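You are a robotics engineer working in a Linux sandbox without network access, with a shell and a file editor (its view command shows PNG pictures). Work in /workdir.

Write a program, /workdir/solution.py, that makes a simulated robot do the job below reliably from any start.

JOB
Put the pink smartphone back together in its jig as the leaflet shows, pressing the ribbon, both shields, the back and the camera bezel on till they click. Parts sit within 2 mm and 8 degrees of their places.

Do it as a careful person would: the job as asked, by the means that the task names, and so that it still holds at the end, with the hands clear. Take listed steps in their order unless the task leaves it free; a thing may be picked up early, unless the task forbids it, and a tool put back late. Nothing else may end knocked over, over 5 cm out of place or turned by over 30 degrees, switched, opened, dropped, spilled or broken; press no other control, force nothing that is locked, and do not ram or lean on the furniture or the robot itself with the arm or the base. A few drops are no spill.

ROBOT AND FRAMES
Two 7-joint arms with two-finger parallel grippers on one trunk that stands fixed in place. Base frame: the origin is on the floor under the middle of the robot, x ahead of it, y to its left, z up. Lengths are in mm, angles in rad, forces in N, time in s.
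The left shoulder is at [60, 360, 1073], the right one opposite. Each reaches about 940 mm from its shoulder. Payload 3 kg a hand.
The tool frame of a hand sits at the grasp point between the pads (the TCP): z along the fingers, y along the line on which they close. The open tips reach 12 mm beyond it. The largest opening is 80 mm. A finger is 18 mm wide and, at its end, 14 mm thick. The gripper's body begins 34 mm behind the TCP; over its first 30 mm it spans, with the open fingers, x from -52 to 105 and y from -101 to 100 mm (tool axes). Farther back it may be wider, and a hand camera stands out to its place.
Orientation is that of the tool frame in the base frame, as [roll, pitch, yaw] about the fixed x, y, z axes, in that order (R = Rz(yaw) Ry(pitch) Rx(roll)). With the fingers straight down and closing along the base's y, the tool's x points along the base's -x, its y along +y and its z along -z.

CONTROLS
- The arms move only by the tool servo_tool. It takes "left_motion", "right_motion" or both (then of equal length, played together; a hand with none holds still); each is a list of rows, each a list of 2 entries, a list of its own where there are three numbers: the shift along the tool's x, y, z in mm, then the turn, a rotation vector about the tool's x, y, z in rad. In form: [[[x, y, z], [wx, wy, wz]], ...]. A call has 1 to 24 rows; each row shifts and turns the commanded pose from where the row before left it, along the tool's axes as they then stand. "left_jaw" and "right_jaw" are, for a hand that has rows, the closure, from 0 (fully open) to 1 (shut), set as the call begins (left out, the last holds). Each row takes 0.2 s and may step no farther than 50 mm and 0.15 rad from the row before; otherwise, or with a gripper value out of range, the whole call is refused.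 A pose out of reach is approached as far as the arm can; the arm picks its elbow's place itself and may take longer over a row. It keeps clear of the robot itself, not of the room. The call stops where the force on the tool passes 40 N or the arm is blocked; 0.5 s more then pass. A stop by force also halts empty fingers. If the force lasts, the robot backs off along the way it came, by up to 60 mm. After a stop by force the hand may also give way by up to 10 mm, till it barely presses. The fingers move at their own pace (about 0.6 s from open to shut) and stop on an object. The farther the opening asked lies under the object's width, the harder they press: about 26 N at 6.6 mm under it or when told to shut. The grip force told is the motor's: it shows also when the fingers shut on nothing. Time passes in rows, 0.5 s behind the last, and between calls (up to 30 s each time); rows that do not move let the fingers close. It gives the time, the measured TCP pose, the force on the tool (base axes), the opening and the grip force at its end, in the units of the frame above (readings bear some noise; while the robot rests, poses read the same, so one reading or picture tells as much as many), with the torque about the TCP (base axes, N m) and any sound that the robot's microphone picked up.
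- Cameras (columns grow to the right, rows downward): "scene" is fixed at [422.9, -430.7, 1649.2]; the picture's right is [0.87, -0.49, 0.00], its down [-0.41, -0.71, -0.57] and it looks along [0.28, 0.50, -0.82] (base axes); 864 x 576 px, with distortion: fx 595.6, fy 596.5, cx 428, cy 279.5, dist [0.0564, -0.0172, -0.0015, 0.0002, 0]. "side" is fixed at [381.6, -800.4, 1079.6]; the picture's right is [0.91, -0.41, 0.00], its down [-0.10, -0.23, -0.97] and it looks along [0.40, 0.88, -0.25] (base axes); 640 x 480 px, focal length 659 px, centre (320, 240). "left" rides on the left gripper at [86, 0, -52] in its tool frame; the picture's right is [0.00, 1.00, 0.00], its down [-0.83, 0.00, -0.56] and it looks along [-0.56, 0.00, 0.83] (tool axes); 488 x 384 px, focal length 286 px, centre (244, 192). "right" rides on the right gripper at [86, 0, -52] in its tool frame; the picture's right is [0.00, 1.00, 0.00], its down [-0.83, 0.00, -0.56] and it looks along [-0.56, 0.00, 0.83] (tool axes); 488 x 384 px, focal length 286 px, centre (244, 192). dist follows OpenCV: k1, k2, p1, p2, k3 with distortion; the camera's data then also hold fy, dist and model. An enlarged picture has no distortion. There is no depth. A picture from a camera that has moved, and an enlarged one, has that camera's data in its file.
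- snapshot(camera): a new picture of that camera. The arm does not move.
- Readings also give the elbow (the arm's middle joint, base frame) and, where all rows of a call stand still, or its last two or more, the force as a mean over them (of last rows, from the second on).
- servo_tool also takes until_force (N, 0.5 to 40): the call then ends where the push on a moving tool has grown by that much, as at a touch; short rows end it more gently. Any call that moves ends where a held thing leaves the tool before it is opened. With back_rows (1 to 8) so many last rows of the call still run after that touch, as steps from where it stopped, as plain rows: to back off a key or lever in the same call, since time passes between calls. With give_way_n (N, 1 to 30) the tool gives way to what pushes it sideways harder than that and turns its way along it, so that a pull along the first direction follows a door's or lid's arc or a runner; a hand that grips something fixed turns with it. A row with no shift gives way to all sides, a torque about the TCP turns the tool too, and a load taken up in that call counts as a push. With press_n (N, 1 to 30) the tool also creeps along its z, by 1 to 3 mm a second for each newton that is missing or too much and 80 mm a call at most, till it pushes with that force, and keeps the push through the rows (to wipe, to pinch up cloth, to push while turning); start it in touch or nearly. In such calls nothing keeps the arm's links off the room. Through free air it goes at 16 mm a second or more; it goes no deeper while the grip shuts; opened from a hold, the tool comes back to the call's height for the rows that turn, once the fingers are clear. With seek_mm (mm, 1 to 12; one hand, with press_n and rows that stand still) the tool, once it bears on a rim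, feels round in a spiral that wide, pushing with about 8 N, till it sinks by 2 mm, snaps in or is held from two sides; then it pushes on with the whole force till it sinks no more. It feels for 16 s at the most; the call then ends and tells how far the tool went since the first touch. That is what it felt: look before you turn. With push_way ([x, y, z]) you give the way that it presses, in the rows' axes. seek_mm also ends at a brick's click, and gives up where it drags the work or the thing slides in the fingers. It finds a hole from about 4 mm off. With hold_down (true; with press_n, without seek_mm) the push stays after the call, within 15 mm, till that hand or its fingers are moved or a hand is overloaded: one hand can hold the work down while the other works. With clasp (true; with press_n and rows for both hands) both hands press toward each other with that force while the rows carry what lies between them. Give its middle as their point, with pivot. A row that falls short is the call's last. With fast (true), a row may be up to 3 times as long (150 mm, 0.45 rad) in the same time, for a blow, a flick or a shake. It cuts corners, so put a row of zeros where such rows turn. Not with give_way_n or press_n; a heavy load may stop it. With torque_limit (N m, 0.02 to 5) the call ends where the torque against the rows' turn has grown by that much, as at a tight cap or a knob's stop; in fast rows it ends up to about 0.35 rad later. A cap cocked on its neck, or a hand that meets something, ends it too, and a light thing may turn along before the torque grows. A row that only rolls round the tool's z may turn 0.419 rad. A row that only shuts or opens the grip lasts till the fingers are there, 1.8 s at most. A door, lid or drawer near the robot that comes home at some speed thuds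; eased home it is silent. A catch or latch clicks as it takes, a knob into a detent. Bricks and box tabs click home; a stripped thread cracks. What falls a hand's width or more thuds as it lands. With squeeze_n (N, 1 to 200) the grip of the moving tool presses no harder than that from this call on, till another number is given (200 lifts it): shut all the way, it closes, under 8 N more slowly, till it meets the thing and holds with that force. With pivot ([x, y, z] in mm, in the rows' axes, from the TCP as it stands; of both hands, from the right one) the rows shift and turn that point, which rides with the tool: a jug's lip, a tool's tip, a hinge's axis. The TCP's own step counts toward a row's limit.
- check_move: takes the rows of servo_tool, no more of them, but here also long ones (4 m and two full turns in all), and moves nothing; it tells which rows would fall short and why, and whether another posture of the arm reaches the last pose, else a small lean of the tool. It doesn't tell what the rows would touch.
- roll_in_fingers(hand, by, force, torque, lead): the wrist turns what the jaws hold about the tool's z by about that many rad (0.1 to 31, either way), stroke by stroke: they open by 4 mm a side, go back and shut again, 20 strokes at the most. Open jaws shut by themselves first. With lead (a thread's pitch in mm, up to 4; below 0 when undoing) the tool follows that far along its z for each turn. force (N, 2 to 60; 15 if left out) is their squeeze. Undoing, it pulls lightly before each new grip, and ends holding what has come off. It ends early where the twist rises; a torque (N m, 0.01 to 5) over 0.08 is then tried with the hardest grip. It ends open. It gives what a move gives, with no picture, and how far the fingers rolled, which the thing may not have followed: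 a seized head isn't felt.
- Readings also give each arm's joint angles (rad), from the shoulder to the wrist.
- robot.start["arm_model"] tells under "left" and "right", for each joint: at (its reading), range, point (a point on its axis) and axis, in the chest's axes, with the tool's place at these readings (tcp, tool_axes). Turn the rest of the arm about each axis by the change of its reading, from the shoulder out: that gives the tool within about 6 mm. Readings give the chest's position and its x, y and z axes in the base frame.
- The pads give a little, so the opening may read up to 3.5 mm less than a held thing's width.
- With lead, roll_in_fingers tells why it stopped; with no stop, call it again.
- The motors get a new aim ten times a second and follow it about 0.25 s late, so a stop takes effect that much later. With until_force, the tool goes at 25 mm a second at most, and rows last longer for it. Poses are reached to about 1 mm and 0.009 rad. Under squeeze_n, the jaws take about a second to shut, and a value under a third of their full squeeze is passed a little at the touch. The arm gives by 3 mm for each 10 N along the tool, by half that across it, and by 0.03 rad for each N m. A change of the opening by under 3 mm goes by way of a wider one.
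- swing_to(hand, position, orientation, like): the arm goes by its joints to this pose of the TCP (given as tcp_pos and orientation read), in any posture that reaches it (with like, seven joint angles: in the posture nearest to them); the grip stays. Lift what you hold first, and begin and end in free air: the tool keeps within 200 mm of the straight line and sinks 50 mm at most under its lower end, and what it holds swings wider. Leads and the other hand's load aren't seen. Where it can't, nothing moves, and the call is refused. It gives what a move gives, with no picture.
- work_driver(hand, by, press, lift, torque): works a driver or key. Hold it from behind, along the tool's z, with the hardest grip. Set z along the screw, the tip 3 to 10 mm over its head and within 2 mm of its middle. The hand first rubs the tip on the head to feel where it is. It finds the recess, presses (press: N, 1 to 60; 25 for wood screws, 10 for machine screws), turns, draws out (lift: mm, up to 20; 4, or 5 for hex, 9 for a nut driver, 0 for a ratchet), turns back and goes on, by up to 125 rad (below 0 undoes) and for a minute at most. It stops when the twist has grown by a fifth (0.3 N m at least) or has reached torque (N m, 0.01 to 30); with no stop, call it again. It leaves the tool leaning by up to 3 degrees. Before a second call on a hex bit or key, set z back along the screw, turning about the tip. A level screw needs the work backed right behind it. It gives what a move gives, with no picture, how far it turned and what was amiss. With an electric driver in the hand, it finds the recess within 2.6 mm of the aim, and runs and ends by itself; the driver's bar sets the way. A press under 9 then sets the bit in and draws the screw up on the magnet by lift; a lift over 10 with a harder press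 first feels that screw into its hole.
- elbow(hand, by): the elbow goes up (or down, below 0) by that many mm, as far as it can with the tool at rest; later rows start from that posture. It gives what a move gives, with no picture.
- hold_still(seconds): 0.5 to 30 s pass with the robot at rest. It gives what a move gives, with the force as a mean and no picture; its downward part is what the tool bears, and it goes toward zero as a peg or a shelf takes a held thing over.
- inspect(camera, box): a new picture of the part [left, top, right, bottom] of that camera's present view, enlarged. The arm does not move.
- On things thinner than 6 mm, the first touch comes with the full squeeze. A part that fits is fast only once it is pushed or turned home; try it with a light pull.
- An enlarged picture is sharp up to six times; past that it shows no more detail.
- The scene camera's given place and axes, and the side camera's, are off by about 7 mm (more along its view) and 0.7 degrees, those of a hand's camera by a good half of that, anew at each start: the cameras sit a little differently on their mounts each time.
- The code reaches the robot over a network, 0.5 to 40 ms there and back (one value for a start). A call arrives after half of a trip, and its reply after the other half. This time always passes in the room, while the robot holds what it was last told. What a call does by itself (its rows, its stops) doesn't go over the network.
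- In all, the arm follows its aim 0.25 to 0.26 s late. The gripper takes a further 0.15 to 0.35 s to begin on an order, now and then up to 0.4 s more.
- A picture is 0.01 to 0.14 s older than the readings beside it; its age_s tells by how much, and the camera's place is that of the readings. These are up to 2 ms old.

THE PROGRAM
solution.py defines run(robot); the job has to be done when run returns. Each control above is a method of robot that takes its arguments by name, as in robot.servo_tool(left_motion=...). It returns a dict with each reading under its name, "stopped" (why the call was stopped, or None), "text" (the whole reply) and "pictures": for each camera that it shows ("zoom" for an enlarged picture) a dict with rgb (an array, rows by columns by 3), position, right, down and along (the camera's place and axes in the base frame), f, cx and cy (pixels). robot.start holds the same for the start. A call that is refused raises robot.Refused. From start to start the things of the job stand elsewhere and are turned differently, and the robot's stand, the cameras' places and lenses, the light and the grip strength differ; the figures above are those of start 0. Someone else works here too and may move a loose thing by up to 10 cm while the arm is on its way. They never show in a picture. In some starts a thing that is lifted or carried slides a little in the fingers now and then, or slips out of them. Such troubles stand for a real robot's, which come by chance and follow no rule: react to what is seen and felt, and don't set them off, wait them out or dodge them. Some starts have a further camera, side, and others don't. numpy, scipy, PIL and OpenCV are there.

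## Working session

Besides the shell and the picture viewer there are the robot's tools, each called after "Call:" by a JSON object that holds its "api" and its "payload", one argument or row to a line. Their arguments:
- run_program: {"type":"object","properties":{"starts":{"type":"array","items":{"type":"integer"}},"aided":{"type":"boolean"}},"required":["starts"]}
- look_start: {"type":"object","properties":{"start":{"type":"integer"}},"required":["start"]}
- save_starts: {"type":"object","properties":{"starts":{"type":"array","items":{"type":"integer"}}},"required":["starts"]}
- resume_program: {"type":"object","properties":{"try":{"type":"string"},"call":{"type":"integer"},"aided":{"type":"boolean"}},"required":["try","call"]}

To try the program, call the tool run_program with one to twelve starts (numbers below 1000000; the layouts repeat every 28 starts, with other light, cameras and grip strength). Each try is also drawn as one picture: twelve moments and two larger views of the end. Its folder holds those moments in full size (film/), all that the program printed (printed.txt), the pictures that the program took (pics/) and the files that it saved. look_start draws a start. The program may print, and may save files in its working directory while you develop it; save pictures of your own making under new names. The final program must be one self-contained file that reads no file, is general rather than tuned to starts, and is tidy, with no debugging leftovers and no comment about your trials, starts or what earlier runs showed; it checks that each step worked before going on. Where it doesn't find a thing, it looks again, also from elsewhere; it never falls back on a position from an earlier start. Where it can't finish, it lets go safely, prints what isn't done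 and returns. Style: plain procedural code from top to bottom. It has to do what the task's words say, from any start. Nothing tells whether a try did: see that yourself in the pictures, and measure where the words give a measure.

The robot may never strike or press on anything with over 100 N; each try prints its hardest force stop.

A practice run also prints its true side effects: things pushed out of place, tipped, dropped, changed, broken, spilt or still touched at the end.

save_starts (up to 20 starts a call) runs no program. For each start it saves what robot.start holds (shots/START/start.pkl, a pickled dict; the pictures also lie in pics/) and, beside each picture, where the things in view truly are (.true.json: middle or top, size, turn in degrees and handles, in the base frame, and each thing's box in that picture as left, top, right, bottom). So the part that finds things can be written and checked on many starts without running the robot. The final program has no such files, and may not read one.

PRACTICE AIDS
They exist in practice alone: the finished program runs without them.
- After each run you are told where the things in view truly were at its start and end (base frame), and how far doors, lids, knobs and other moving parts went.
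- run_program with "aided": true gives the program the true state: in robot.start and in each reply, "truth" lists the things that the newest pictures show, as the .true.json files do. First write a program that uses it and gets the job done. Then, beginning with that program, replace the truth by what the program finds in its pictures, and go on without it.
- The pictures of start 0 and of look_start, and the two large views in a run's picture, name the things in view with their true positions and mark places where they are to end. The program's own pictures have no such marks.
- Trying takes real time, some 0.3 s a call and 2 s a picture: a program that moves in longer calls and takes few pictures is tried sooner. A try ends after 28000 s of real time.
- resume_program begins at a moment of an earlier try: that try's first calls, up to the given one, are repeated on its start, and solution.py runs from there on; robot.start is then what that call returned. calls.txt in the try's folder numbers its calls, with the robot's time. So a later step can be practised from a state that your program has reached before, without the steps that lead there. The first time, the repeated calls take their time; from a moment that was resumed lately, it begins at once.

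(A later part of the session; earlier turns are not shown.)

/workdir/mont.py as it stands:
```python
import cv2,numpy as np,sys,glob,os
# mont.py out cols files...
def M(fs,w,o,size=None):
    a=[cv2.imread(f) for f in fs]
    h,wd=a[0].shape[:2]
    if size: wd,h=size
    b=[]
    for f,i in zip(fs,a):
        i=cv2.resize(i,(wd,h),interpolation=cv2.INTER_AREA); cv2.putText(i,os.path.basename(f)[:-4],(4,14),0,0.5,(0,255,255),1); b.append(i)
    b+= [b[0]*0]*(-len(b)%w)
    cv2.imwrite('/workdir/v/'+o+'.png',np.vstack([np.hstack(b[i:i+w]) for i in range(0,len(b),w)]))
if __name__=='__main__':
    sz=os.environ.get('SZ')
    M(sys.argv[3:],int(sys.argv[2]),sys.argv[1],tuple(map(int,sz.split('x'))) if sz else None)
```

Call:
{"api": "run_program", "payload": {
  "starts": [124,125,126,127,128,129,130,131,132,133,134,135]
}}

```text
start 124: the program ran to its end; ended at 876 s after 613 calls; force stops 0; side effects: none; picture: runs/070_start124/film.png
truly, at the start (base frame, mm): blue logic board middle [802.0, 467.0, 754.0], turned -53.0 degrees; green socket board middle [840.0, 416.0, 754.0], turned -53.0 degrees; loudspeaker module middle [873.0, 373.0, 755.0], turned -53.0 degrees; large silver camera middle [749.0, 435.0, 756.0], turned -53.0 degrees; gold wide camera middle [784.0, 388.0, 756.0], turned -53.0 degrees; red earpiece middle [704.0, 401.0, 755.0], turned -53.0 degrees; coin motor middle [739.0, 355.0, 755.0], turned -53.0 degrees; silver flat battery middle [865.0, -132.0, 755.0], turned -93.0 degrees; orange ribbon strip middle [848.0, -207.0, 753.0], turned -93.0 degrees; steel upper shield middle [771.0, -127.0, 755.0], turned -93.0 degrees; black lower shield middle [726.0, -189.0, 755.0], turned -93.0 degrees; pink back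 shell middle [810.0, -289.0, 756.0], turned -93.0 degrees; camera bezel middle [774.0, 308.0, 754.0], turned -53.0 degrees; teal sorting board middle [804.0, -207.0, 748.0], turned -93.0 degrees; white sorting board middle [784.0, 388.0, 746.0], turned -53.0 degrees; pink phone chassis middle [765.0, 80.0, 757.0], turned -90.0 degrees
truly, at the end (base frame, mm): blue logic board middle [801.0, 68.0, 758.0], turned -91.0 degrees; green socket board middle [708.0, 79.0, 758.0], turned -91.0 degrees; loudspeaker module middle [708.0, 57.0, 759.0], turned -90.0 degrees; large silver camera middle [821.0, 97.0, 760.0], turned -90.0 degrees; gold wide camera middle [806.0, 97.0, 760.0], turned -90.0 degrees; red earpiece middle [824.0, 75.0, 759.0], turned -91.0 degrees; coin motor middle [708.0, 100.0, 759.0], turned -89.0 degrees; silver flat battery middle [751.0, 76.0, 759.0], turned -90.0 degrees; orange ribbon strip middle [751.0, 76.0, 761.0], turned -91.0 degrees; steel upper shield middle [807.0, 68.0, 761.0], turned -90.0 degrees; black lower shield middle [708.0, 77.0, 761.0], turned -91.0 degrees; pink back shell middle [764.0, 76.0, 761.0], turned -91.0 degrees; camera bezel middle [814.0, 97.0, 764.0], turned -90.0 degrees; white sorting board middle [784.0, 388.0, 746.0], turned -53.0 degrees; teal sorting board middle [804.0, -207.0, 748.0], turned -93.0 degrees
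The phone is together.
calls 613 pics 167 gold c:nudge loudsp:stopped in row 14 (left h loudsp:find review

start 125: the program ran to its end; ended at 796 s after 563 calls; force stops 0; side effects: none; picture: runs/070_start125/film.png
truly, at the start (base frame, mm): blue logic board middle [823.0, 235.0, 754.0], turned -112.0 degrees; green socket board middle [799.0, 176.0, 754.0], turned -112.0 degrees; loudspeaker module middle [778.0, 126.0, 755.0], turned -112.0 degrees; large silver camera middle [768.0, 265.0, 756.0], turned -112.0 degrees; gold wide camera middle [746.0, 211.0, 756.0], turned -112.0 degrees; small black camera middle [724.0, 157.0, 755.0], turned -112.0 degrees; red earpiece middle [717.0, 286.0, 755.0], turned -112.0 degrees; coin motor middle [694.0, 232.0, 755.0], turned -112.0 degrees; silver flat battery middle [847.0, -175.0, 755.0], turned -99.0 degrees; orange ribbon strip middle [822.0, -248.0, 753.0], turned -99.0 degrees; steel upper shield middle [754.0, -161.0, 755.0], turned -99.0 degrees; black lower shield middle [703.0, -218.0, 755.0], turned -99.0 degrees; pink back shell middle [776.0, -326.0, 756.0], turned -99.0 degrees; camera bezel middle [672.0, 179.0, 754.0], turned -112.0 degrees; teal sorting board middle [778.0, -243.0, 748.0], turned -99.0 degrees; pink phone chassis middle [765.0, -20.0, 757.0], turned -90.0 degrees
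truly, at the end (base frame, mm): blue logic board middle [802.0, -31.0, 758.0], turned -90.0 degrees; green socket board middle [709.0, -21.0, 758.0], turned -90.0 degrees; loudspeaker module middle [709.0, -43.0, 759.0], turned -90.0 degrees; large silver camera middle [822.0, -3.0, 760.0], turned -90.0 degrees; gold wide camera middle [807.0, -3.0, 760.0], turned -90.0 degrees; red earpiece middle [825.0, -24.0, 759.0], turned -90.0 degrees; silver flat battery middle [753.0, -23.0, 759.0], turned -90.0 degrees; orange ribbon strip middle [752.0, -23.0, 761.0], turned -91.0 degrees; steel upper shield middle [808.0, -31.0, 761.0], turned -91.0 degrees; black lower shield middle [709.0, -22.0, 761.0], turned -91.0 degrees; pink back shell middle [765.0, -23.0, 761.0], turned -90.0 degrees; camera bezel middle [815.0, -2.0, 764.0], turned -91.0 degrees; white sorting board middle [746.0, 211.0, 746.0], turned -112.0 degrees; teal sorting board middle [778.0, -243.0, 748.0], turned -99.0 degrees
The phone is together.
calls 563 pics 141 unwind

start 126: the program ran to its end; ended at 893 s after 647 calls; force stops 0; side effects: none; picture: runs/070_start126/film.png
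truly, at the start (base frame, mm): blue logic board middle [885.0, 457.0, 754.0], turned -88.0 degrees; green socket board middle [887.0, 393.0, 754.0], turned -88.0 degrees; loudspeaker module middle [889.0, 339.0, 755.0], turned -88.0 degrees; large silver camera middle [823.0, 461.0, 756.0], turned -88.0 degrees; gold wide camera middle [825.0, 403.0, 756.0], turned -88.0 degrees; red earpiece middle [767.0, 460.0, 755.0], turned -88.0 degrees; silver flat battery middle [745.0, -8.0, 755.0], turned -80.0 degrees; orange ribbon strip middle [744.0, -85.0, 753.0], turned -80.0 degrees; steel upper shield middle [652.0, -24.0, 755.0], turned -80.0 degrees; black lower shield middle [621.0, -94.0, 755.0], turned -80.0 degrees; pink back shell middle [724.0, -174.0, 756.0], turned -80.0 degrees; camera bezel middle [770.0, 344.0, 754.0], turned -88.0 degrees; teal sorting board middle [701.0, -95.0, 748.0], turned -80.0 degrees; pink phone chassis middle [765.0, 130.0, 757.0], turned -90.0 degrees; aluminium phone jig middle [765.0, 130.0, 749.0], turned -90.0 degrees; white sorting board middle [825.0, 403.0, 746.0], turned -88.0 degrees
truly, at the end (base frame, mm): blue logic board middle [802.0, 120.0, 758.0], turned -90.0 degrees; green socket board middle [709.0, 130.0, 758.0], turned -90.0 degrees; loudspeaker module middle [709.0, 108.0, 759.0], turned -90.0 degrees; large silver camera middle [822.0, 149.0, 760.0], turned -90.0 degrees; gold wide camera middle [807.0, 149.0, 760.0], turned -90.0 degrees; red earpiece middle [825.0, 127.0, 759.0], turned -90.0 degrees; silver flat battery middle [753.0, 129.0, 759.0], turned -90.0 degrees; orange ribbon strip middle [753.0, 128.0, 761.0], turned -91.0 degrees; steel upper shield middle [809.0, 120.0, 761.0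], turned -90.0 degrees; black lower shield middle [709.0, 128.0, 761.0], turned -90.0 degrees; pink back shell middle [765.0, 128.0, 761.0], turned -90.0 degrees; camera bezel middle [815.0, 149.0, 764.0], turned -91.0 degrees; teal sorting board middle [701.0, -95.0, 748.0], turned -80.0 degrees; pink phone chassis middle [765.0, 128.0, 757.0], turned -90.0 degrees; white sorting board middle [825.0, 403.0, 746.0], turned -88.0 degrees; aluminium phone jig middle [765.0, 128.0, 749.0], turned -90.0 degrees
The phone is together.
calls 647 pics 145

start 127: the program ran to its end; ended at 751 s after 512 calls; force stops 0; side effects: none; picture: runs/070_start127/film.png
truly, at the start (base frame, mm): blue logic board middle [868.0, 321.0, 754.0], turned -101.0 degrees; green socket board middle [856.0, 258.0, 754.0], turned -101.0 degrees; loudspeaker module middle [845.0, 205.0, 755.0], turned -101.0 degrees; large silver camera middle [808.0, 338.0, 756.0], turned -101.0 degrees; gold wide camera middle [797.0, 281.0, 756.0], turned -101.0 degrees; red earpiece middle [753.0, 349.0, 755.0], turned -101.0 degrees; silver flat battery middle [861.0, -292.0, 755.0], turned -96.0 degrees; orange ribbon strip middle [839.0, -366.0, 753.0], turned -96.0 degrees; steel upper shield middle [768.0, -281.0, 755.0], turned -96.0 degrees; black lower shield middle [719.0, -340.0, 755.0], turned -96.0 degrees; pink back shell middle [795.0, -445.0, 756.0], turned -96.0 degrees; camera bezel middle [731.0, 235.0, 754.0], turned -101.0 degrees; teal sorting board middle [795.0, -363.0, 748.0], turned -96.0 degrees; pink phone chassis middle [765.0, -20.0, 757.0], turned -90.0 degrees; aluminium phone jig middle [765.0, -20.0, 749.0], turned -90.0 degrees; white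 sorting board middle [797.0, 281.0, 746.0], turned -101.0 degrees
truly, at the end (base frame, mm): blue logic board middle [803.0, -28.0, 758.0], turned -90.0 degrees; green socket board middle [710.0, -18.0, 758.0], turned -90.0 degrees; loudspeaker module middle [711.0, -40.0, 759.0], turned -90.0 degrees; large silver camera middle [823.0, 1.0, 760.0], turned -90.0 degrees; gold wide camera middle [808.0, 1.0, 760.0], turned -90.0 degrees; red earpiece middle [826.0, -21.0, 759.0], turned -90.0 degrees; silver flat battery middle [754.0, -20.0, 759.0], turned -90.0 degrees; orange ribbon strip middle [754.0, -20.0, 761.0], turned -90.0 degrees; steel upper shield middle [810.0, -28.0, 761.0], turned -90.0 degrees; black lower shield middle [710.0, -20.0, 761.0], turned -90.0 degrees; pink back shell middle [766.0, -20.0, 761.0], turned -90.0 degrees; camera bezel middle [816.0, 2.0, 764.0], turned -90.0 degrees; teal sorting board middle [795.0, -363.0, 748.0], turned -96.0 degrees; white sorting board middle [797.0, 281.0, 746.0], turned -101.0 degrees
The phone is together.
calls 512 pics 139 unwind

start 128: the program ran to its end; ended at 842 s after 622 calls; force stops 0; side effects: none; picture: runs/070_start128/film.png
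truly, at the start (base frame, mm): blue logic board middle [804.0, 318.0, 754.0], turned -91.0 degrees; green socket board middle [803.0, 254.0, 754.0], turned -91.0 degrees; loudspeaker module middle [802.0, 200.0, 755.0], turned -91.0 degrees; large silver camera middle [742.0, 325.0, 756.0], turned -91.0 degrees; gold wide camera middle [741.0, 267.0, 756.0], turned -91.0 degrees; small black camera middle [740.0, 209.0, 755.0], turned -91.0 degrees; red earpiece middle [686.0, 326.0, 755.0], turned -91.0 degrees; coin motor middle [685.0, 268.0, 755.0], turned -91.0 degrees; silver flat battery middle [854.0, -214.0, 755.0], turned -113.0 degrees; orange ribbon strip middle [811.0, -279.0, 753.0], turned -113.0 degrees; steel upper shield middle [767.0, -177.0, 755.0], turned -113.0 degrees; black lower shield middle [704.0, -220.0, 755.0], turned -113.0 degrees; pink back shell middle [747.0, -343.0, 756.0], turned -113.0 degrees; camera bezel middle [684.0, 210.0, 754.0], turned -91.0 degrees; teal sorting board middle [770.0, -263.0, 748.0], turned -113.0 degrees; pink phone chassis middle [765.0, 30.0, 757.0], turned -90.0 degrees
truly, at the end (base frame, mm): blue logic board middle [802.0, 23.0, 758.0], turned -90.0 degrees; green socket board middle [709.0, 33.0, 758.0], turned -90.0 degrees; loudspeaker module middle [709.0, 11.0, 759.0], turned -90.0 degrees; large silver camera middle [822.0, 52.0, 760.0], turned -90.0 degrees; gold wide camera middle [807.0, 52.0, 760.0], turned -90.0 degrees; small black camera middle [825.0, 12.0, 759.0], turned -90.0 degrees; red earpiece middle [825.0, 31.0, 759.0], turned -90.0 degrees; coin motor middle [709.0, 54.0, 759.0], turned -92.0 degrees; silver flat battery middle [753.0, 32.0, 759.0], turned -90.0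 degrees; orange ribbon strip middle [752.0, 32.0, 761.0], turned -90.0 degrees; steel upper shield middle [808.0, 24.0, 761.0], turned -90.0 degrees; black lower shield middle [709.0, 32.0, 761.0], turned -90.0 degrees; pink back shell middle [765.0, 32.0, 761.0], turned -90.0 degrees; camera bezel middle [815.0, 53.0, 764.0], turned -90.0 degrees; white sorting board middle [741.0, 267.0, 746.0], turned -91.0 degrees; teal sorting board middle [770.0, -263.0, 748.0], turned -113.0 degrees
The phone is together.
calls 622 pics 151

start 129: the program ran to its end; ended at 851 s after 619 calls; force stops 0; side effects: none; picture: runs/070_start129/film.png
truly, at the start (base frame, mm): blue logic board middle [795.0, 318.0, 754.0], turned -94.0 degrees; green socket board middle [791.0, 254.0, 754.0], turned -94.0 degrees; loudspeaker module middle [787.0, 200.0, 755.0], turned -94.0 degrees; large silver camera middle [734.0, 328.0, 756.0], turned -94.0 degrees; gold wide camera middle [730.0, 270.0, 756.0], turned -94.0 degrees; red earpiece middle [678.0, 332.0, 755.0], turned -94.0 degrees; coin motor middle [674.0, 274.0, 755.0], turned -94.0 degrees; silver flat battery middle [820.0, -131.0, 755.0], turned -69.0 degrees; orange ribbon strip middle [834.0, -207.0, 753.0], turned -69.0 degrees; steel upper shield middle [732.0, -165.0, 755.0], turned -69.0 degrees; black lower shield middle [716.0, -239.0, 755.0], turned -69.0 degrees; pink back shell middle [832.0, -298.0, 756.0], turned -69.0 degrees; camera bezel middle [670.0, 216.0, 754.0], turned -94.0 degrees; white sorting board middle [730.0, 270.0, 746.0], turned -94.0 degrees; teal sorting board middle [793.0, -225.0, 748.0], turned -69.0 degrees; pink phone chassis middle [815.0,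 30.0, 757.0], turned -90.0 degrees
truly, at the end (base frame, mm): blue logic board middle [854.0, 23.0, 758.0], turned -90.0 degrees; green socket board middle [761.0, 32.0, 758.0], turned -90.0 degrees; loudspeaker module middle [761.0, 10.0, 759.0], turned -90.0 degrees; large silver camera middle [873.0, 51.0, 760.0], turned -90.0 degrees; gold wide camera middle [858.0, 51.0, 760.0], turned -90.0 degrees; red earpiece middle [877.0, 29.0, 759.0], turned -90.0 degrees; coin motor middle [761.0, 53.0, 759.0], turned -92.0 degrees; silver flat battery middle [804.0, 31.0, 759.0], turned -90.0 degrees; orange ribbon strip middle [804.0, 31.0, 761.0], turned -90.0 degrees; steel upper shield middle [860.0, 23.0, 761.0], turned -90.0 degrees; black lower shield middle [761.0, 31.0, 761.0], turned -90.0 degrees; pink back shell middle [817.0, 30.0, 761.0], turned -90.0 degrees; camera bezel middle [867.0, 52.0, 764.0], turned -91.0 degrees; white sorting board middle [730.0, 270.0, 746.0], turned -94.0 degrees; teal sorting board middle [793.0, -225.0, 748.0], turned -69.0 degrees
The phone is together.
calls 619 pics 143

start 130: the program ran to its end; ended at 1032 s after 754 calls; force stops 0; side effects: none; picture: runs/070_start130/film.png
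truly, at the start (base frame, mm): blue logic board middle [793.0, 270.0, 754.0], turned -73.0 degrees; green socket board middle [812.0, 209.0, 754.0], turned -73.0 degrees; loudspeaker module middle [827.0, 157.0, 755.0], turned -73.0 degrees; large silver camera middle [732.0, 258.0, 756.0], turned -73.0 degrees; gold wide camera middle [749.0, 202.0, 756.0], turned -73.0 degrees; red earpiece middle [679.0, 242.0, 755.0], turned -73.0 degrees; coin motor middle [695.0, 186.0, 755.0], turned -73.0 degrees; silver flat battery middle [801.0, -262.0, 755.0], turned -60.0 degrees; orange ribbon strip middle [826.0, -335.0, 753.0], turned -60.0 degrees; steel upper shield middle [719.0, -309.0, 755.0], turned -60.0 degrees; black lower shield middle [715.0, -385.0, 755.0], turned -60.0 degrees; pink back shell middle [839.0, -425.0, 756.0], turned -60.0 degrees; camera bezel middle [712.0, 131.0, 754.0], turned -73.0 degrees; white sorting board middle [749.0, 202.0, 746.0], turned -73.0 degrees; teal sorting board middle [789.0, -358.0, 748.0], turned -60.0 degrees
truly, at the end (base frame, mm): blue logic board middle [849.0, -25.0, 758.0], turned -89.0 degrees; green socket board middle [756.0, -16.0, 758.0], turned -89.0 degrees; loudspeaker module middle [757.0, -38.0, 759.0], turned -89.0 degrees; large silver camera middle [868.0, 4.0, 760.0], turned -89.0 degrees; gold wide camera middle [853.0, 4.0, 760.0], turned -89.0 degrees; red earpiece middle [872.0, -17.0, 759.0], turned -89.0 degrees; coin motor middle [756.0, 5.0, 759.0], turned -90.0 degrees; silver flat battery middle [799.0, -18.0, 759.0], turned -89.0 degrees; orange ribbon strip middle [799.0, -17.0, 761.0], turned -90.0 degrees; steel upper shield middle [855.0, -25.0, 761.0], turned -89.0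 degrees; black lower shield middle [756.0, -18.0, 761.0], turned -90.0 degrees; pink back shell middle [812.0, -17.0, 761.0], turned -89.0 degrees; camera bezel middle [861.0, 5.0, 764.0], turned -90.0 degrees; white sorting board middle [749.0, 202.0, 746.0], turned -73.0 degrees; teal sorting board middle [789.0, -358.0, 748.0], turned -60.0 degrees
The phone is together.
calls 754 pics 175 unwind unwind loudsp:nudge batter:stopped in row 10 (right  batter:find batter:nudge review unwind

start 131: the program ran to its end; ended at 436 s after 275 calls; force stops 1, the hardest at 40 N; side effects: none; picture: runs/070_start131/film.png
truly, at the start (base frame, mm): blue logic board middle [835.0, 370.0, 754.0], turned -113.0 degrees; green socket board middle [810.0, 312.0, 754.0], turned -113.0 degrees; loudspeaker module middle [789.0, 262.0, 755.0], turned -113.0 degrees; large silver camera middle [781.0, 400.0, 756.0], turned -113.0 degrees; gold wide camera middle [758.0, 347.0, 756.0], turned -113.0 degrees; small black camera middle [735.0, 294.0, 755.0], turned -113.0 degrees; red earpiece middle [729.0, 422.0, 755.0], turned -113.0 degrees; coin motor middle [706.0, 369.0, 755.0], turned -113.0 degrees; silver flat battery middle [808.0, -74.0, 755.0], turned -93.0 degrees; orange ribbon strip middle [790.0, -149.0, 753.0], turned -93.0 degrees; steel upper shield middle [715.0, -68.0, 755.0], turned -93.0 degrees; black lower shield middle [669.0, -129.0, 755.0], turned -93.0 degrees; pink back shell middle [751.0, -231.0, 756.0], turned -93.0 degrees; camera bezel middle [683.0, 316.0, 754.0], turned -113.0 degrees; white sorting board middle [758.0, 347.0, 746.0], turned -113.0 degrees; teal sorting board middle [746.0, -148.0, 748.0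], turned -93.0 degrees
truly, at the end (base frame, mm): blue logic board middle [799.0, 72.0, 758.0], turned -90.0 degrees; green socket board middle [812.0, 312.0, 754.0], turned -113.0 degrees; loudspeaker module middle [790.0, 263.0, 755.0], turned -113.0 degrees; large silver camera middle [819.0, 101.0, 760.0], turned -90.0 degrees; gold wide camera middle [804.0, 101.0, 760.0], turned -90.0 degrees; small black camera middle [737.0, 277.0, 748.0], turned 103.0 degrees; red earpiece middle [822.0, 80.0, 759.0], turned -90.0 degrees; coin motor middle [708.0, 370.0, 755.0], turned -113.0 degrees; silver flat battery middle [808.0, -74.0, 755.0], turned -93.0 degrees; orange ribbon strip middle [790.0, -149.0, 753.0], turned -93.0 degrees; steel upper shield middle [715.0, -68.0, 755.0], turned -93.0 degrees; black lower shield middle [669.0, -129.0, 755.0], turned -93.0 degrees; pink back shell middle [751.0, -231.0, 756.0], turned -93.0 degrees; camera bezel middle [685.0, 317.0, 754.0], turned -113.0 degrees; white sorting board middle [761.0, 349.0, 746.0], turned -113.0 degrees; teal sorting board middle [746.0, -148.0, 748.0], turned -93.0 degrees
Not done: the black camera is not to be found; the black camera is not fitted; the socket board is not fitted; the loudspeaker is not fitted; the coin motor is not fitted; the battery is not fitted; the ribbon is not fitted; the lower shield is not fitted; the upper shield is not fitted; the back is not fitted; the bezel is not fitted
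calls 275 pics 104 black :find

start 132: the program ran to its end; ended at 753 s after 542 calls; force stops 0; side effects: none; picture: runs/070_start132/film.png
truly, at the start (base frame, mm): blue logic board middle [817.0, 482.0, 754.0], turned -80.0 degrees; green socket board middle [828.0, 419.0, 754.0], turned -80.0 degrees; loudspeaker module middle [837.0, 366.0, 755.0], turned -80.0 degrees; large silver camera middle [755.0, 477.0, 756.0], turned -80.0 degrees; gold wide camera middle [765.0, 420.0, 756.0], turned -80.0 degrees; small black camera middle [775.0, 363.0, 755.0], turned -80.0 degrees; red earpiece middle [700.0, 467.0, 755.0], turned -80.0 degrees; coin motor middle [710.0, 410.0, 755.0], turned -80.0 degrees; silver flat battery middle [786.0, -94.0, 755.0], turned -100.0 degrees; orange ribbon strip middle [759.0, -166.0, 753.0], turned -100.0 degrees; steel upper shield middle [693.0, -77.0, 755.0], turned -100.0 degrees; black lower shield middle [641.0, -133.0, 755.0], turned -100.0 degrees; pink back shell middle [711.0, -243.0, 756.0], turned -100.0 degrees; camera bezel middle [720.0, 353.0, 754.0], turned -80.0 degrees; teal sorting board middle [715.0, -161.0, 748.0], turned -100.0 degrees; white sorting board middle [765.0, 420.0, 746.0], turned -80.0 degrees
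truly, at the end (base frame, mm): blue logic board middle [803.0, 122.0, 758.0], turned -90.0 degrees; green socket board middle [710.0, 132.0, 758.0], turned -90.0 degrees; loudspeaker module middle [711.0, 110.0, 759.0], turned -90.0 degrees; large silver camera middle [823.0, 151.0, 760.0], turned -90.0 degrees; gold wide camera middle [808.0, 151.0, 760.0], turned -90.0 degrees; small black camera middle [826.0, 110.0, 759.0], turned -90.0 degrees; red earpiece middle [826.0, 129.0, 759.0], turned -90.0 degrees; coin motor middle [710.0, 153.0, 759.0], turned -91.0 degrees; silver flat battery middle [754.0, 130.0, 759.0], turned -90.0 degrees; orange ribbon strip middle [753.0, 130.0, 761.0], turned -90.0 degrees; steel upper shield middle [809.0, 122.0, 761.0], turned -90.0 degrees; black lower shield middle [710.0, 130.0, 761.0], turned -90.0 degrees; pink back shell middle [766.0, 130.0, 761.0], turned -90.0 degrees; camera bezel middle [816.0, 151.0, 764.0], turned -91.0 degrees; white sorting board middle [765.0, 420.0, 746.0], turned -80.0 degrees; teal sorting board middle [715.0, -161.0, 748.0], turned -100.0 degrees
The phone is together.
calls 542 pics 141

start 133: the program ran to its end; ended at 829 s after 552 calls; force stops 0; side effects: none; picture: runs/070_start133/film.png
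truly, at the start (base frame, mm): blue logic board middle [796.0, 315.0, 754.0], turned -101.0 degrees; green socket board middle [784.0, 252.0, 754.0], turned -101.0 degrees; loudspeaker module middle [774.0, 199.0, 755.0], turned -101.0 degrees; large silver camera middle [736.0, 332.0, 756.0], turned -101.0 degrees; gold wide camera middle [726.0, 275.0, 756.0], turned -101.0 degrees; red earpiece middle [681.0, 342.0, 755.0], turned -101.0 degrees; coin motor middle [671.0, 285.0, 755.0], turned -101.0 degrees; silver flat battery middle [741.0, -202.0, 755.0], turned -86.0 degrees; orange ribbon strip middle [732.0, -279.0, 753.0], turned -86.0 degrees; steel upper shield middle [647.0, -209.0, 755.0], turned -86.0 degrees; black lower shield middle [610.0, -276.0, 755.0], turned -86.0 degrees; pink back shell middle [705.0, -365.0, 756.0], turned -86.0 degrees; camera bezel middle [660.0, 228.0, 754.0], turned -101.0 degrees; teal sorting board middle [689.0, -284.0, 748.0], turned -86.0 degrees; white sorting board middle [726.0, 275.0, 746.0], turned -101.0 degrees; pink phone chassis middle [765.0, 30.0, 757.0], turned -90.0 degrees
truly, at the end (base frame, mm): blue logic board middle [803.0, 23.0, 758.0], turned -91.0 degrees; green socket board middle [710.0, 34.0, 758.0], turned -91.0 degrees; loudspeaker module middle [710.0, 12.0, 759.0], turned -91.0 degrees; large silver camera middle [823.0, 52.0, 760.0], turned -91.0 degrees; gold wide camera middle [808.0, 52.0, 760.0], turned -91.0 degrees; red earpiece middle [826.0, 30.0, 759.0], turned -91.0 degrees; coin motor middle [710.0, 55.0, 759.0], turned -91.0 degrees; silver flat battery middle [753.0, 32.0, 759.0], turned -91.0 degrees; orange ribbon strip middle [753.0, 32.0, 761.0], turned -91.0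 degrees; steel upper shield middle [809.0, 23.0, 761.0], turned -91.0 degrees; black lower shield middle [710.0, 32.0, 761.0], turned -91.0 degrees; pink back shell middle [766.0, 32.0, 761.0], turned -91.0 degrees; camera bezel middle [816.0, 52.0, 764.0], turned -92.0 degrees; teal sorting board middle [689.0, -284.0, 748.0], turned -86.0 degrees; white sorting board middle [726.0, 275.0, 746.0], turned -101.0 degrees
The phone is together.
calls 552 pics 163 ribbon:stopped in row 8 (right h ribbon:find review unwind

start 134: the program ran to its end; ended at 943 s after 676 calls; force stops 0; side effects: none; picture: runs/070_start134/film.png
truly, at the start (base frame, mm): blue logic board middle [841.0, 323.0, 754.0], turned -128.0 degrees; green socket board middle [802.0, 272.0, 754.0], turned -128.0 degrees; loudspeaker module middle [769.0, 229.0, 755.0], turned -128.0 degrees; large silver camera middle [796.0, 365.0, 756.0], turned -128.0 degrees; gold wide camera middle [760.0, 319.0, 756.0], turned -128.0 degrees; small black camera middle [725.0, 274.0, 755.0], turned -128.0 degrees; red earpiece middle [752.0, 400.0, 755.0], turned -128.0 degrees; coin motor middle [716.0, 354.0, 755.0], turned -128.0 degrees; silver flat battery middle [853.0, -139.0, 755.0], turned -107.0 degrees; orange ribbon strip middle [817.0, -207.0, 753.0], turned -107.0 degrees; steel upper shield middle [763.0, -111.0, 755.0], turned -107.0 degrees; black lower shield middle [704.0, -160.0, 755.0], turned -107.0 degrees; pink back shell middle [759.0, -277.0, 756.0], turned -107.0 degrees; camera bezel middle [681.0, 308.0, 754.0], turned -128.0 degrees; white sorting board middle [760.0, 319.0, 746.0], turned -128.0 degrees; teal sorting board middle [774.0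, -196.0, 748.0], turned -107.0 degrees
truly, at the end (base frame, mm): blue logic board middle [801.0, 72.0, 758.0], turned -90.0 degrees; green socket board middle [708.0, 82.0, 758.0], turned -90.0 degrees; loudspeaker module middle [708.0, 60.0, 759.0], turned -90.0 degrees; large silver camera middle [820.0, 100.0, 760.0], turned -90.0 degrees; gold wide camera middle [805.0, 101.0, 760.0], turned -90.0 degrees; red earpiece middle [824.0, 79.0, 759.0], turned -90.0 degrees; coin motor middle [708.0, 103.0, 759.0], turned -116.0 degrees; silver flat battery middle [751.0, 81.0, 759.0], turned -90.0 degrees; orange ribbon strip middle [751.0, 80.0, 761.0], turned -90.0 degrees; steel upper shield middle [807.0, 72.0, 761.0], turned -90.0 degrees; black lower shield middle [708.0, 81.0, 761.0], turned -91.0 degrees; pink back shell middle [763.0, 80.0, 761.0], turned -90.0 degrees; camera bezel middle [814.0, 101.0, 764.0], turned -89.0 degrees; white sorting board middle [761.0, 319.0, 746.0], turned -128.0 degrees; teal sorting board middle [774.0, -196.0, 748.0], turned -107.0 degrees
The phone is together.
calls 676 pics 173 silver:stopped in row 11 (left h silver:find review earpie:stopped in row 9 (left ha earpie:find review loudsp:nudge

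start 135: the program ran to its end; ended at 940 s after 708 calls; force stops 0; side effects: none; picture: runs/070_start135/film.png
truly, at the start (base frame, mm): blue logic board middle [807.0, 366.0, 754.0], turned -110.0 degrees; green socket board middle [785.0, 306.0, 754.0], turned -110.0 degrees; loudspeaker module middle [766.0, 256.0, 755.0], turned -110.0 degrees; large silver camera middle [751.0, 393.0, 756.0], turned -110.0 degrees; gold wide camera middle [731.0, 339.0, 756.0], turned -110.0 degrees; small black camera middle [711.0, 285.0, 755.0], turned -110.0 degrees; red earpiece middle [698.0, 413.0, 755.0], turned -110.0 degrees; coin motor middle [678.0, 358.0, 755.0], turned -110.0 degrees; silver flat battery middle [735.0, -130.0, 755.0], turned -70.0 degrees; orange ribbon strip middle [748.0, -206.0, 753.0], turned -70.0 degrees; steel upper shield middle [647.0, -162.0, 755.0], turned -70.0 degrees; black lower shield middle [629.0, -237.0, 755.0], turned -70.0 degrees; pink back shell middle [745.0, -296.0, 756.0], turned -70.0 degrees; camera bezel middle [658.0, 304.0, 754.0], turned -110.0 degrees; white sorting board middle [731.0, 339.0, 746.0], turned -110.0 degrees; teal sorting board middle [707.0, -223.0, 748.0], turned -70.0 degrees
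truly, at the end (base frame, mm): blue logic board middle [801.0, 76.0, 758.0], turned -90.0 degrees; green socket board middle [708.0, 86.0, 758.0], turned -90.0 degrees; loudspeaker module middle [708.0, 64.0, 759.0], turned -90.0 degrees; large silver camera middle [821.0, 105.0, 760.0], turned -90.0 degrees; gold wide camera middle [806.0, 105.0, 760.0], turned -90.0 degrees; small black camera middle [823.0, 64.0, 759.0], turned -90.0 degrees; red earpiece middle [824.0, 83.0, 759.0], turned -90.0 degrees; coin motor middle [708.0, 107.0, 759.0], turned -88.0 degrees; silver flat battery middle [751.0, 84.0, 759.0], turned -90.0 degrees; orange ribbon strip middle [751.0, 84.0, 761.0], turned -90.0 degrees; steel upper shield middle [807.0, 76.0, 761.0], turned -90.0 degrees; black lower shield middle [708.0, 85.0, 761.0], turned -91.0 degrees; pink back shell middle [764.0, 84.0, 761.0], turned -90.0 degrees; camera bezel middle [814.0, 105.0, 764.0], turned -91.0 degrees; white sorting board middle [731.0, 339.0, 746.0], turned -110.0 degrees; teal sorting board middle [707.0, -223.0, 748.0], turned -70.0 degrees
The phone is together.
calls 708 pics 149 batter:nudge
```

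```bash
cd /workdir && grep -A32 "== black" runs/070_start131/log.txt | cut -c1-170; grep -n -i -B1 -A1 "force" runs/070_start131/calls.txt | grep -v until_force | head -5 | cut -c1-200; SZ=366x288 python3 mont.py a 4 $(ls runs/070_start131/*black*.jpg|head -8)
```

```text
 260 c174  == black camera
 266 c176 ... recognise n054 (<734.7 293.6 751.9 y67.0> 0.90) None
 268 c179 ... measure n055 (<734.9 293.7 753.0 y-22.0 t2.4> 0.71)
 268 c179 .. examine (<734.7 293.9 752.7 y-22.4> 8 0.82)
 272 c181 .. settle 1 [-0.21 0.31 -0.29 | 0.2 -0.2 -0.2] 
 273 c182 .. !  stopped in row 1 (left hand): the force on the tool passed its limit at 40 N (the readings <739.0 291.2 769.2 y-22.2 t14.4> w 4.40 F (0.60 0.10 -0.60) 
 279 c185 . grasp False w 17.60 0.00 0.82
 281 c187 ... recognise n056 (<737.5 296.4 746.7 y-16.2> 0.33) None
 281 c187 .. examine None
 287 c192 .. survey 734.66 293.92
 287 c192 .. sightings black camera <735.8 278.4 752.7 y15.0> <581.5 100.9 752.7 y0.0> <707.8 371.5 752.7 y60.0> <712.1 97.1 752.7 y15.0> <712.1 113.5 752.7 y75.0>
 291 c194 ... recognise n061 (<738.3 296.0 752.5 y68.7> 0.35) None
 291 c194 .. examine None
 295 c196 ... recognise n062 (<575.8 93.3 752.7 y34.2> 0.22) None
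 295 c196 .. examine None
 299 c198 ... recognise n063 (<710.1 372.0 758.9 y45.7> 0.26) None
 299 c198 .. examine None
 303 c200 ... recognise n064 (<690.9 117.1 752.4 y0.2> 0.18) None
 303 c200 .. examine None
 305 c202 ... recognise n065 (<687.2 86.2 752.7 y69.6> 0.28) None
 305 c202 .. examine None
 310 c207 .. survey 790 350
 310 c207 .. sightings black camera <736.8 279.0 752.7 y15.0> <707.5 371.4 752.7 y60.0> <954.6 282.2 752.7 y75.0> <676.2 323.0 752.7 y0.0> <625.5 140.7 752.7 y15.0>
 315 c209 ... recognise n070 (<738.2 296.1 752.5 y68.5> 0.34) None
 315 c209 .. examine None
 318 c211 ... recognise n071 (<707.3 371.2 752.7 y90.2> 0.19) None
 318 c211 .. examine None
 321 c213 ... recognise n072 (<980.0 276.8 758.7 y97.3> 0.27) None
 321 c213 .. examine None
 325 c215 ... recognise n073 (<673.5 323.9 746.8 y107.9> 0.27) None
 325 c215 .. examine None
 329 c217 ... recognise n074 (<649.8 135.2 740.6 y87.2> 0.15) None
 329 c217 .. examine None
```

View /workdir/v/a.png

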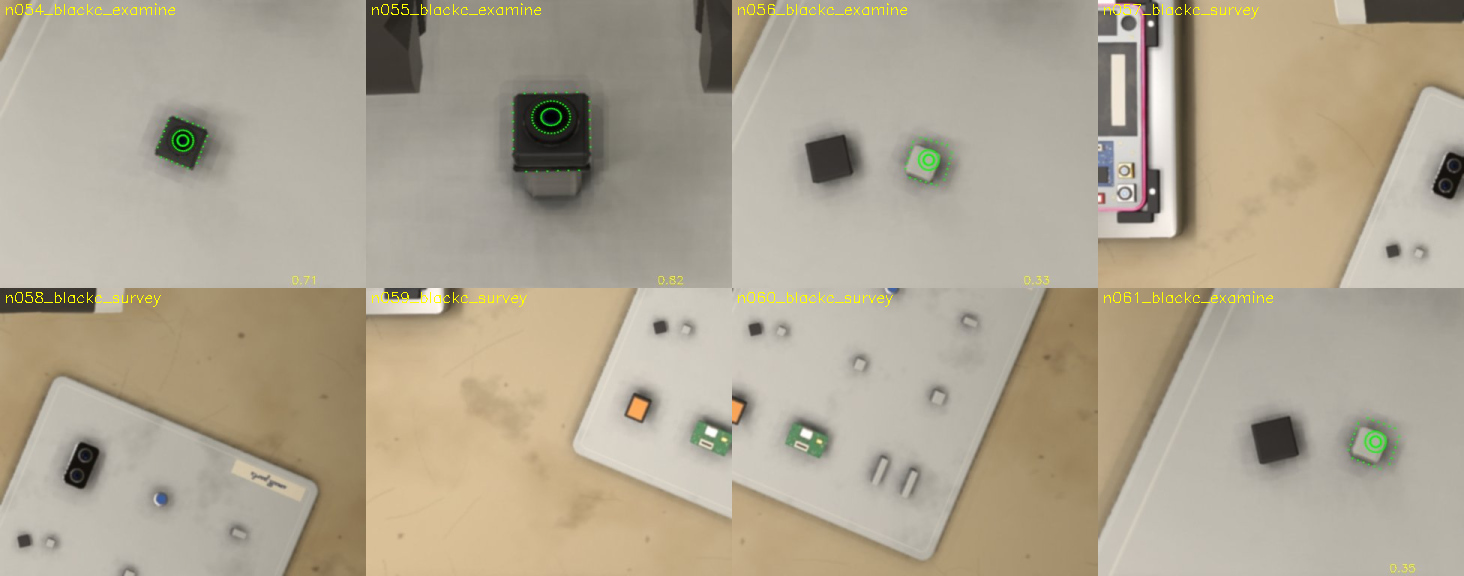

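```bash
cd /workdir && ls runs/070_start131 | grep -v '^n[0-9]'; sed -n '178,187p' runs/070_start131/calls.txt | cut -c1-420; ls runs/070_start131/film; grep -h "black camera" -A12 runs/0[67]*/log.txt | grep -e ' grasp ' | awk '{print $(NF-2),$(NF-1)}' | tr '\n' ';'
```

```text
calls.txt
film
film.png
log.txt
pics
printed.txt
solution.py
178 268.4 s servo_tool
179 268.4 s inspect
180 270.6 s servo_tool
181 271.5 s servo_tool
182 273.3 s servo_tool
183 275.7 s servo_tool
184 277.2 s servo_tool
185 278.9 s servo_tool
186 281.3 s servo_tool
187 281.3 s inspect
00_0s.png
01_26s.png
02_46s.png
03_71s.png
04_104s.png
05_124s.png
06_156s.png
07_186s.png
08_239s.png
09_299s.png
10_359s.png
11_436s.png
39.40 8.30;6.90 19.30;25.50 7.90;43.90 8.60;39.40 10.50;6.90 36.70;25.50 11.40;39.40 8.40;39.40 10.80;7.30 6.60;25.50 12.10;43.30 12.40;39.60 10.10;7.10 23.30;25.30 10.50;39.20 9.20;7.40 12.90;25.40 9.60;39.40 10.20;25.30 10.40;39.50 8.40;25.30 10.60;44.10 11.10;39.70 8.10;7.40 6.70;25.40 10.20;39.40 9.60;7.10 17.40;25.10 9.90;39.10 10.10;7.10 13.70;25.40 10.90;39.40 10.20;7.70 6.20;25.00 9.50;43.80 10.30;39.40 8.20;7.60 7.00;25.40 7.80;39.20 8.30;7.10 9.00;22.50 0.10;13.80 6.10;39.40 7.40;7.30 10.60;25.60 9.20;39.30 8.50;6.90 23.30;25.30 8.80;39.20 10.60;6.90 32.00;25.20 10.90;9.10 16.60;39.60 7.90;7.40 7.20;25.50 6.40;39.30 9.00;7.30 20.20;25.30 9.40;39.40 7.80;7.20 17.20;25.20 8.10;39.30 7.80;7.20 10.40;25.50 8.00;39.30 9.40;7.80 6.60;25.70 9.40;39.10 11.00;7.00 33.90;25.10 10.60;39.40 9.20;6.60 28.00;25.40 9.70;39.50 9.50;7.60 7.10;25.20 9.20;39.40 8.50;25.50 7.70;39.40 10.00;7.20 15.00;25.40 9.70;39.20 10.20;7.00 23.70;25.50 10.30;39.40 8.20;7.60 7.40;25.20 8.90;39.20 11.10;6.80 35.70;25.30 11.20;39.30 9.80;7.00 27.40;25.30 9.00;39.70 9.50;6.70 26.30;25.40 9.30;39.50 11.10;7.00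 23.40;25.20 10.40;9.20 6.40;39.20 7.90;7.60 6.00;25.50 7.90;39.50 9.40;7.60 3.80;25.60 9.50;39.20 8.30;7.00 8.80;25.50 7.70;39.30 10.50;7.20 22.70;25.30 9.90;39.40 10.70;7.40 9.10;25.30 10.90;39.10 10.40;7.40 7.00;25.40 10.80;39.10 10.70;17.60 0.00;39.30 9.00;7.60 4.90;25.50 8.00;39.40 8.90;7.40 7.90;25.30 8.60;39.70 8.90;7.20 10.90;25.60 8.70;39.40 8.30;7.20 15.40;25.30 8.20;
```

```bash
cd /workdir && cat > solution.py <<'E'
import cv2, numpy as np
S=[[0,0,0],[0,0,0]]
def p(r): print(r['time_s'],r['left_tcp_pos'],r['left_orientation'],'w',r['left_grip_width'],'g',r['left_grasp_force'],'F',r['left_wrist_force'],r['stopped'])
def run(robot):
    p(robot.start)
    a=robot.inspect(camera='left',box=[184,190,304,285])['pictures']['zoom']['rgb']
    r=robot.servo_tool(left_motion=[S]*9,left_jaw=1-4.5/80,squeeze_n=6); p(r); print(r['text'][:700])
    b=robot.inspect(camera='left',box=[184,190,304,285])['pictures']['zoom']['rgb']
    cv2.imwrite('ab.png',np.hstack([a,b])[...,::-1])
E
```

```text
(no output)
```

Call:
{"api": "resume_program", "payload": {
  "try": "070_start131",
  "call": 181
}}

```text
start 131: the program ran to its end; ended at 273 s after 3 calls; force stops 1, the hardest at 40 N; side effects: pr jig was pushed out of place; picture: runs/071_start131/film.png
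truly, at the start (base frame, mm): blue logic board middle [835.0, 370.0, 754.0], turned -113.0 degrees; green socket board middle [810.0, 312.0, 754.0], turned -113.0 degrees; loudspeaker module middle [789.0, 262.0, 755.0], turned -113.0 degrees; large silver camera middle [781.0, 400.0, 756.0], turned -113.0 degrees; gold wide camera middle [758.0, 347.0, 756.0], turned -113.0 degrees; small black camera middle [735.0, 294.0, 755.0], turned -113.0 degrees; red earpiece middle [729.0, 422.0, 755.0], turned -113.0 degrees; coin motor middle [706.0, 369.0, 755.0], turned -113.0 degrees; silver flat battery middle [808.0, -74.0, 755.0], turned -93.0 degrees; orange ribbon strip middle [790.0, -149.0, 753.0], turned -93.0 degrees; steel upper shield middle [715.0, -68.0, 755.0], turned -93.0 degrees; black lower shield middle [669.0, -129.0, 755.0], turned -93.0 degrees; pink back shell middle [751.0, -231.0, 756.0], turned -93.0 degrees; camera bezel middle [683.0, 316.0, 754.0], turned -113.0 degrees; white sorting board middle [758.0, 347.0, 746.0], turned -113.0 degrees; teal sorting board middle [746.0, -148.0, 748.0], turned -93.0 degrees
truly, at the end (base frame, mm): blue logic board middle [677.0, 72.0, 758.0], turned -90.0 degrees; green socket board middle [812.0, 312.0, 754.0], turned -113.0 degrees; loudspeaker module middle [790.0, 263.0, 755.0], turned -113.0 degrees; large silver camera middle [696.0, 101.0, 760.0], turned -90.0 degrees; gold wide camera middle [681.0, 101.0, 760.0], turned -90.0 degrees; small black camera middle [737.0, 277.0, 748.0], turned 103.0 degrees; red earpiece middle [700.0, 79.0, 759.0], turned -90.0 degrees; coin motor middle [708.0, 370.0, 755.0], turned -113.0 degrees; silver flat battery middle [808.0, -74.0, 755.0],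 turned -93.0 degrees; orange ribbon strip middle [790.0, -149.0, 753.0], turned -93.0 degrees; steel upper shield middle [715.0, -68.0, 755.0], turned -93.0 degrees; black lower shield middle [669.0, -129.0, 755.0], turned -93.0 degrees; pink back shell middle [751.0, -231.0, 756.0], turned -93.0 degrees; camera bezel middle [685.0, 317.0, 754.0], turned -113.0 degrees; white sorting board middle [761.0, 349.0, 746.0], turned -113.0 degrees; pink phone chassis middle [639.0, 80.0, 757.0], turned -90.0 degrees
271.5 [737.2, 292.4, 767.5] [-3.14, -0.246, -0.386] w 21.6 g 0.1 F [0.7, 0.3, -0.1] None
273.3 [739.1, 291.3, 769.3] [-3.14, -0.251, -0.387] w 7.0 g 0.0 F [-0.3, 1.4, -0.5] stopped in row 1 (left hand): the force on the tool passed its limit at 40 N (the readings are from after the stop); the commanded pose is now the measured one
time_s: 273.3
left_tcp_pos: [739.1, 291.3, 769.3]
left_orientation: [-3.14, -0.251, -0.387]
left_wrist_force: [-0.3, 1.4, -0.5]
left_mean force: [-0.12, -0.24, 0.53]
left_wrist_torque: [-0.03, 0.02, -0.02]
left_grip_width: 7.0
left_grasp_force: 0.0
left_joint angles: [-0.394, 0.885, 0.483, 1.78, -0.705, 0.389, -3.007]
left_elbow: [342.7, 438.4, 1218.0]
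right_tcp_pos: [479.9, -340.1, 999.9]
right_orientation: [3.141, -0.3, 0.003]
right_wrist_force: [0.4, 0.1, 0.7]
right_mean force: [0.34, 0.24, 0.1]
right_wrist_torque: [-0.03, -0.02, -0.01]
right_grip_width: 79.8
right_grasp_force: 0.0
right_joint angles: [0.148, -0.401, -0.115, 2.789, -0.122, 0.454, -3.007]
right_elbow: [11.7, -375.2, 1396.1
```

```bash
cd /workdir && cp runs/071_start131/ab.png v/ab.png; cat > solution.py <<'E'
import cv2, numpy as np
S=[[0,0,0],[0,0,0]]
def p(r): print(r['time_s'],r['left_tcp_pos'],r['left_orientation'],'w',r['left_grip_width'],'g',r['left_grasp_force'],'F',r['left_wrist_force'],r['stopped'])
def run(robot):
    ims=[]
    for w in (15,11.5,8.3,4.5):
        r=robot.servo_tool(left_motion=[S]*5,left_jaw=1-w/80,squeeze_n=6); p(r)
        ims.append(robot.inspect(camera='left',box=[204,205,284,268])['pictures']['zoom']['rgb'])
    cv2.imwrite('ab.png',np.vstack([np.hstack(ims[:2]),np.hstack(ims[2:])])[...,::-1])
E
```

```text
(no output)
```

View /workdir/v/ab.png

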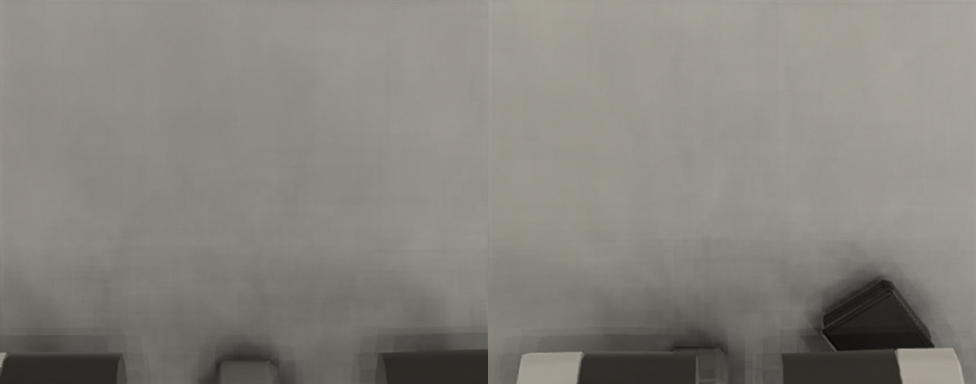

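```bash
cd /workdir && sed -i 's/box=\[204,205,284,268\]/box=[194,262,294,341]/' solution.py
```

```text
(no output)
```

Call:
{"api": "resume_program", "payload": {
  "try": "070_start131",
  "call": 181
}}

```text
start 131: the program ran to its end; ended at 279 s after 8 calls; force stops 0; side effects: pr jig was pushed out of place; pr selfie is still touched; picture: runs/072_start131/film.png
truly, at the start (base frame, mm): blue logic board middle [835.0, 370.0, 754.0], turned -113.0 degrees; green socket board middle [810.0, 312.0, 754.0], turned -113.0 degrees; loudspeaker module middle [789.0, 262.0, 755.0], turned -113.0 degrees; large silver camera middle [781.0, 400.0, 756.0], turned -113.0 degrees; gold wide camera middle [758.0, 347.0, 756.0], turned -113.0 degrees; small black camera middle [735.0, 294.0, 755.0], turned -113.0 degrees; red earpiece middle [729.0, 422.0, 755.0], turned -113.0 degrees; coin motor middle [706.0, 369.0, 755.0], turned -113.0 degrees; silver flat battery middle [808.0, -74.0, 755.0], turned -93.0 degrees; orange ribbon strip middle [790.0, -149.0, 753.0], turned -93.0 degrees; steel upper shield middle [715.0, -68.0, 755.0], turned -93.0 degrees; black lower shield middle [669.0, -129.0, 755.0], turned -93.0 degrees; pink back shell middle [751.0, -231.0, 756.0], turned -93.0 degrees; camera bezel middle [683.0, 316.0, 754.0], turned -113.0 degrees; white sorting board middle [758.0, 347.0, 746.0], turned -113.0 degrees; teal sorting board middle [746.0, -148.0, 748.0], turned -93.0 degrees
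truly, at the end (base frame, mm): blue logic board middle [677.0, 72.0, 758.0], turned -90.0 degrees; green socket board middle [810.0, 312.0, 754.0], turned -113.0 degrees; loudspeaker module middle [789.0, 262.0, 755.0], turned -113.0 degrees; large silver camera middle [696.0, 101.0, 760.0], turned -90.0 degrees; gold wide camera middle [681.0, 101.0, 760.0], turned -90.0 degrees; small black camera middle [735.0, 293.0, 755.0], turned -113.0 degrees; red earpiece middle [700.0, 79.0, 759.0], turned -90.0 degrees; silver flat battery middle [808.0, -74.0, 755.0], turned -93.0 degrees; orange ribbon strip middle [790.0, -149.0, 753.0], turned -93.0 degrees; steel upper shield middle [715.0, -68.0, 755.0], turned -93.0 degrees; black lower shield middle [669.0, -129.0, 755.0], turned -93.0 degrees; pink back shell middle [751.0, -231.0, 756.0], turned -93.0 degrees; camera bezel middle [683.0, 316.0, 754.0], turned -113.0 degrees; white sorting board middle [758.0, 347.0, 746.0], turned -113.0 degrees; pink phone chassis middle [639.0, 80.0, 757.0], turned -90.0 degrees; aluminium phone jig middle [639.0, 80.0, 749.0], turned -90.0 degrees
273.4 [737.3, 292.4, 767.5] [-3.14, -0.246, -0.386] w 15.7 g 0.1 F [0.3, 0.7, -0.3] None
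275.6 [737.3, 292.4, 767.5] [-3.14, -0.246, -0.386] w 11.5 g 0.0 F [0.9, 0.4, -0.6] None
277.1 [737.3, 292.4, 767.5] [-3.14, -0.246, -0.386] w 9.5 g 0.0 F [0.1, 0.2, -0.5] None
279.1 [737.3, 292.4, 767.5] [-3.14, -0.246, -0.386] w 7.5 g 15.7 F [-0.1, 0.4, -0.2] None
```

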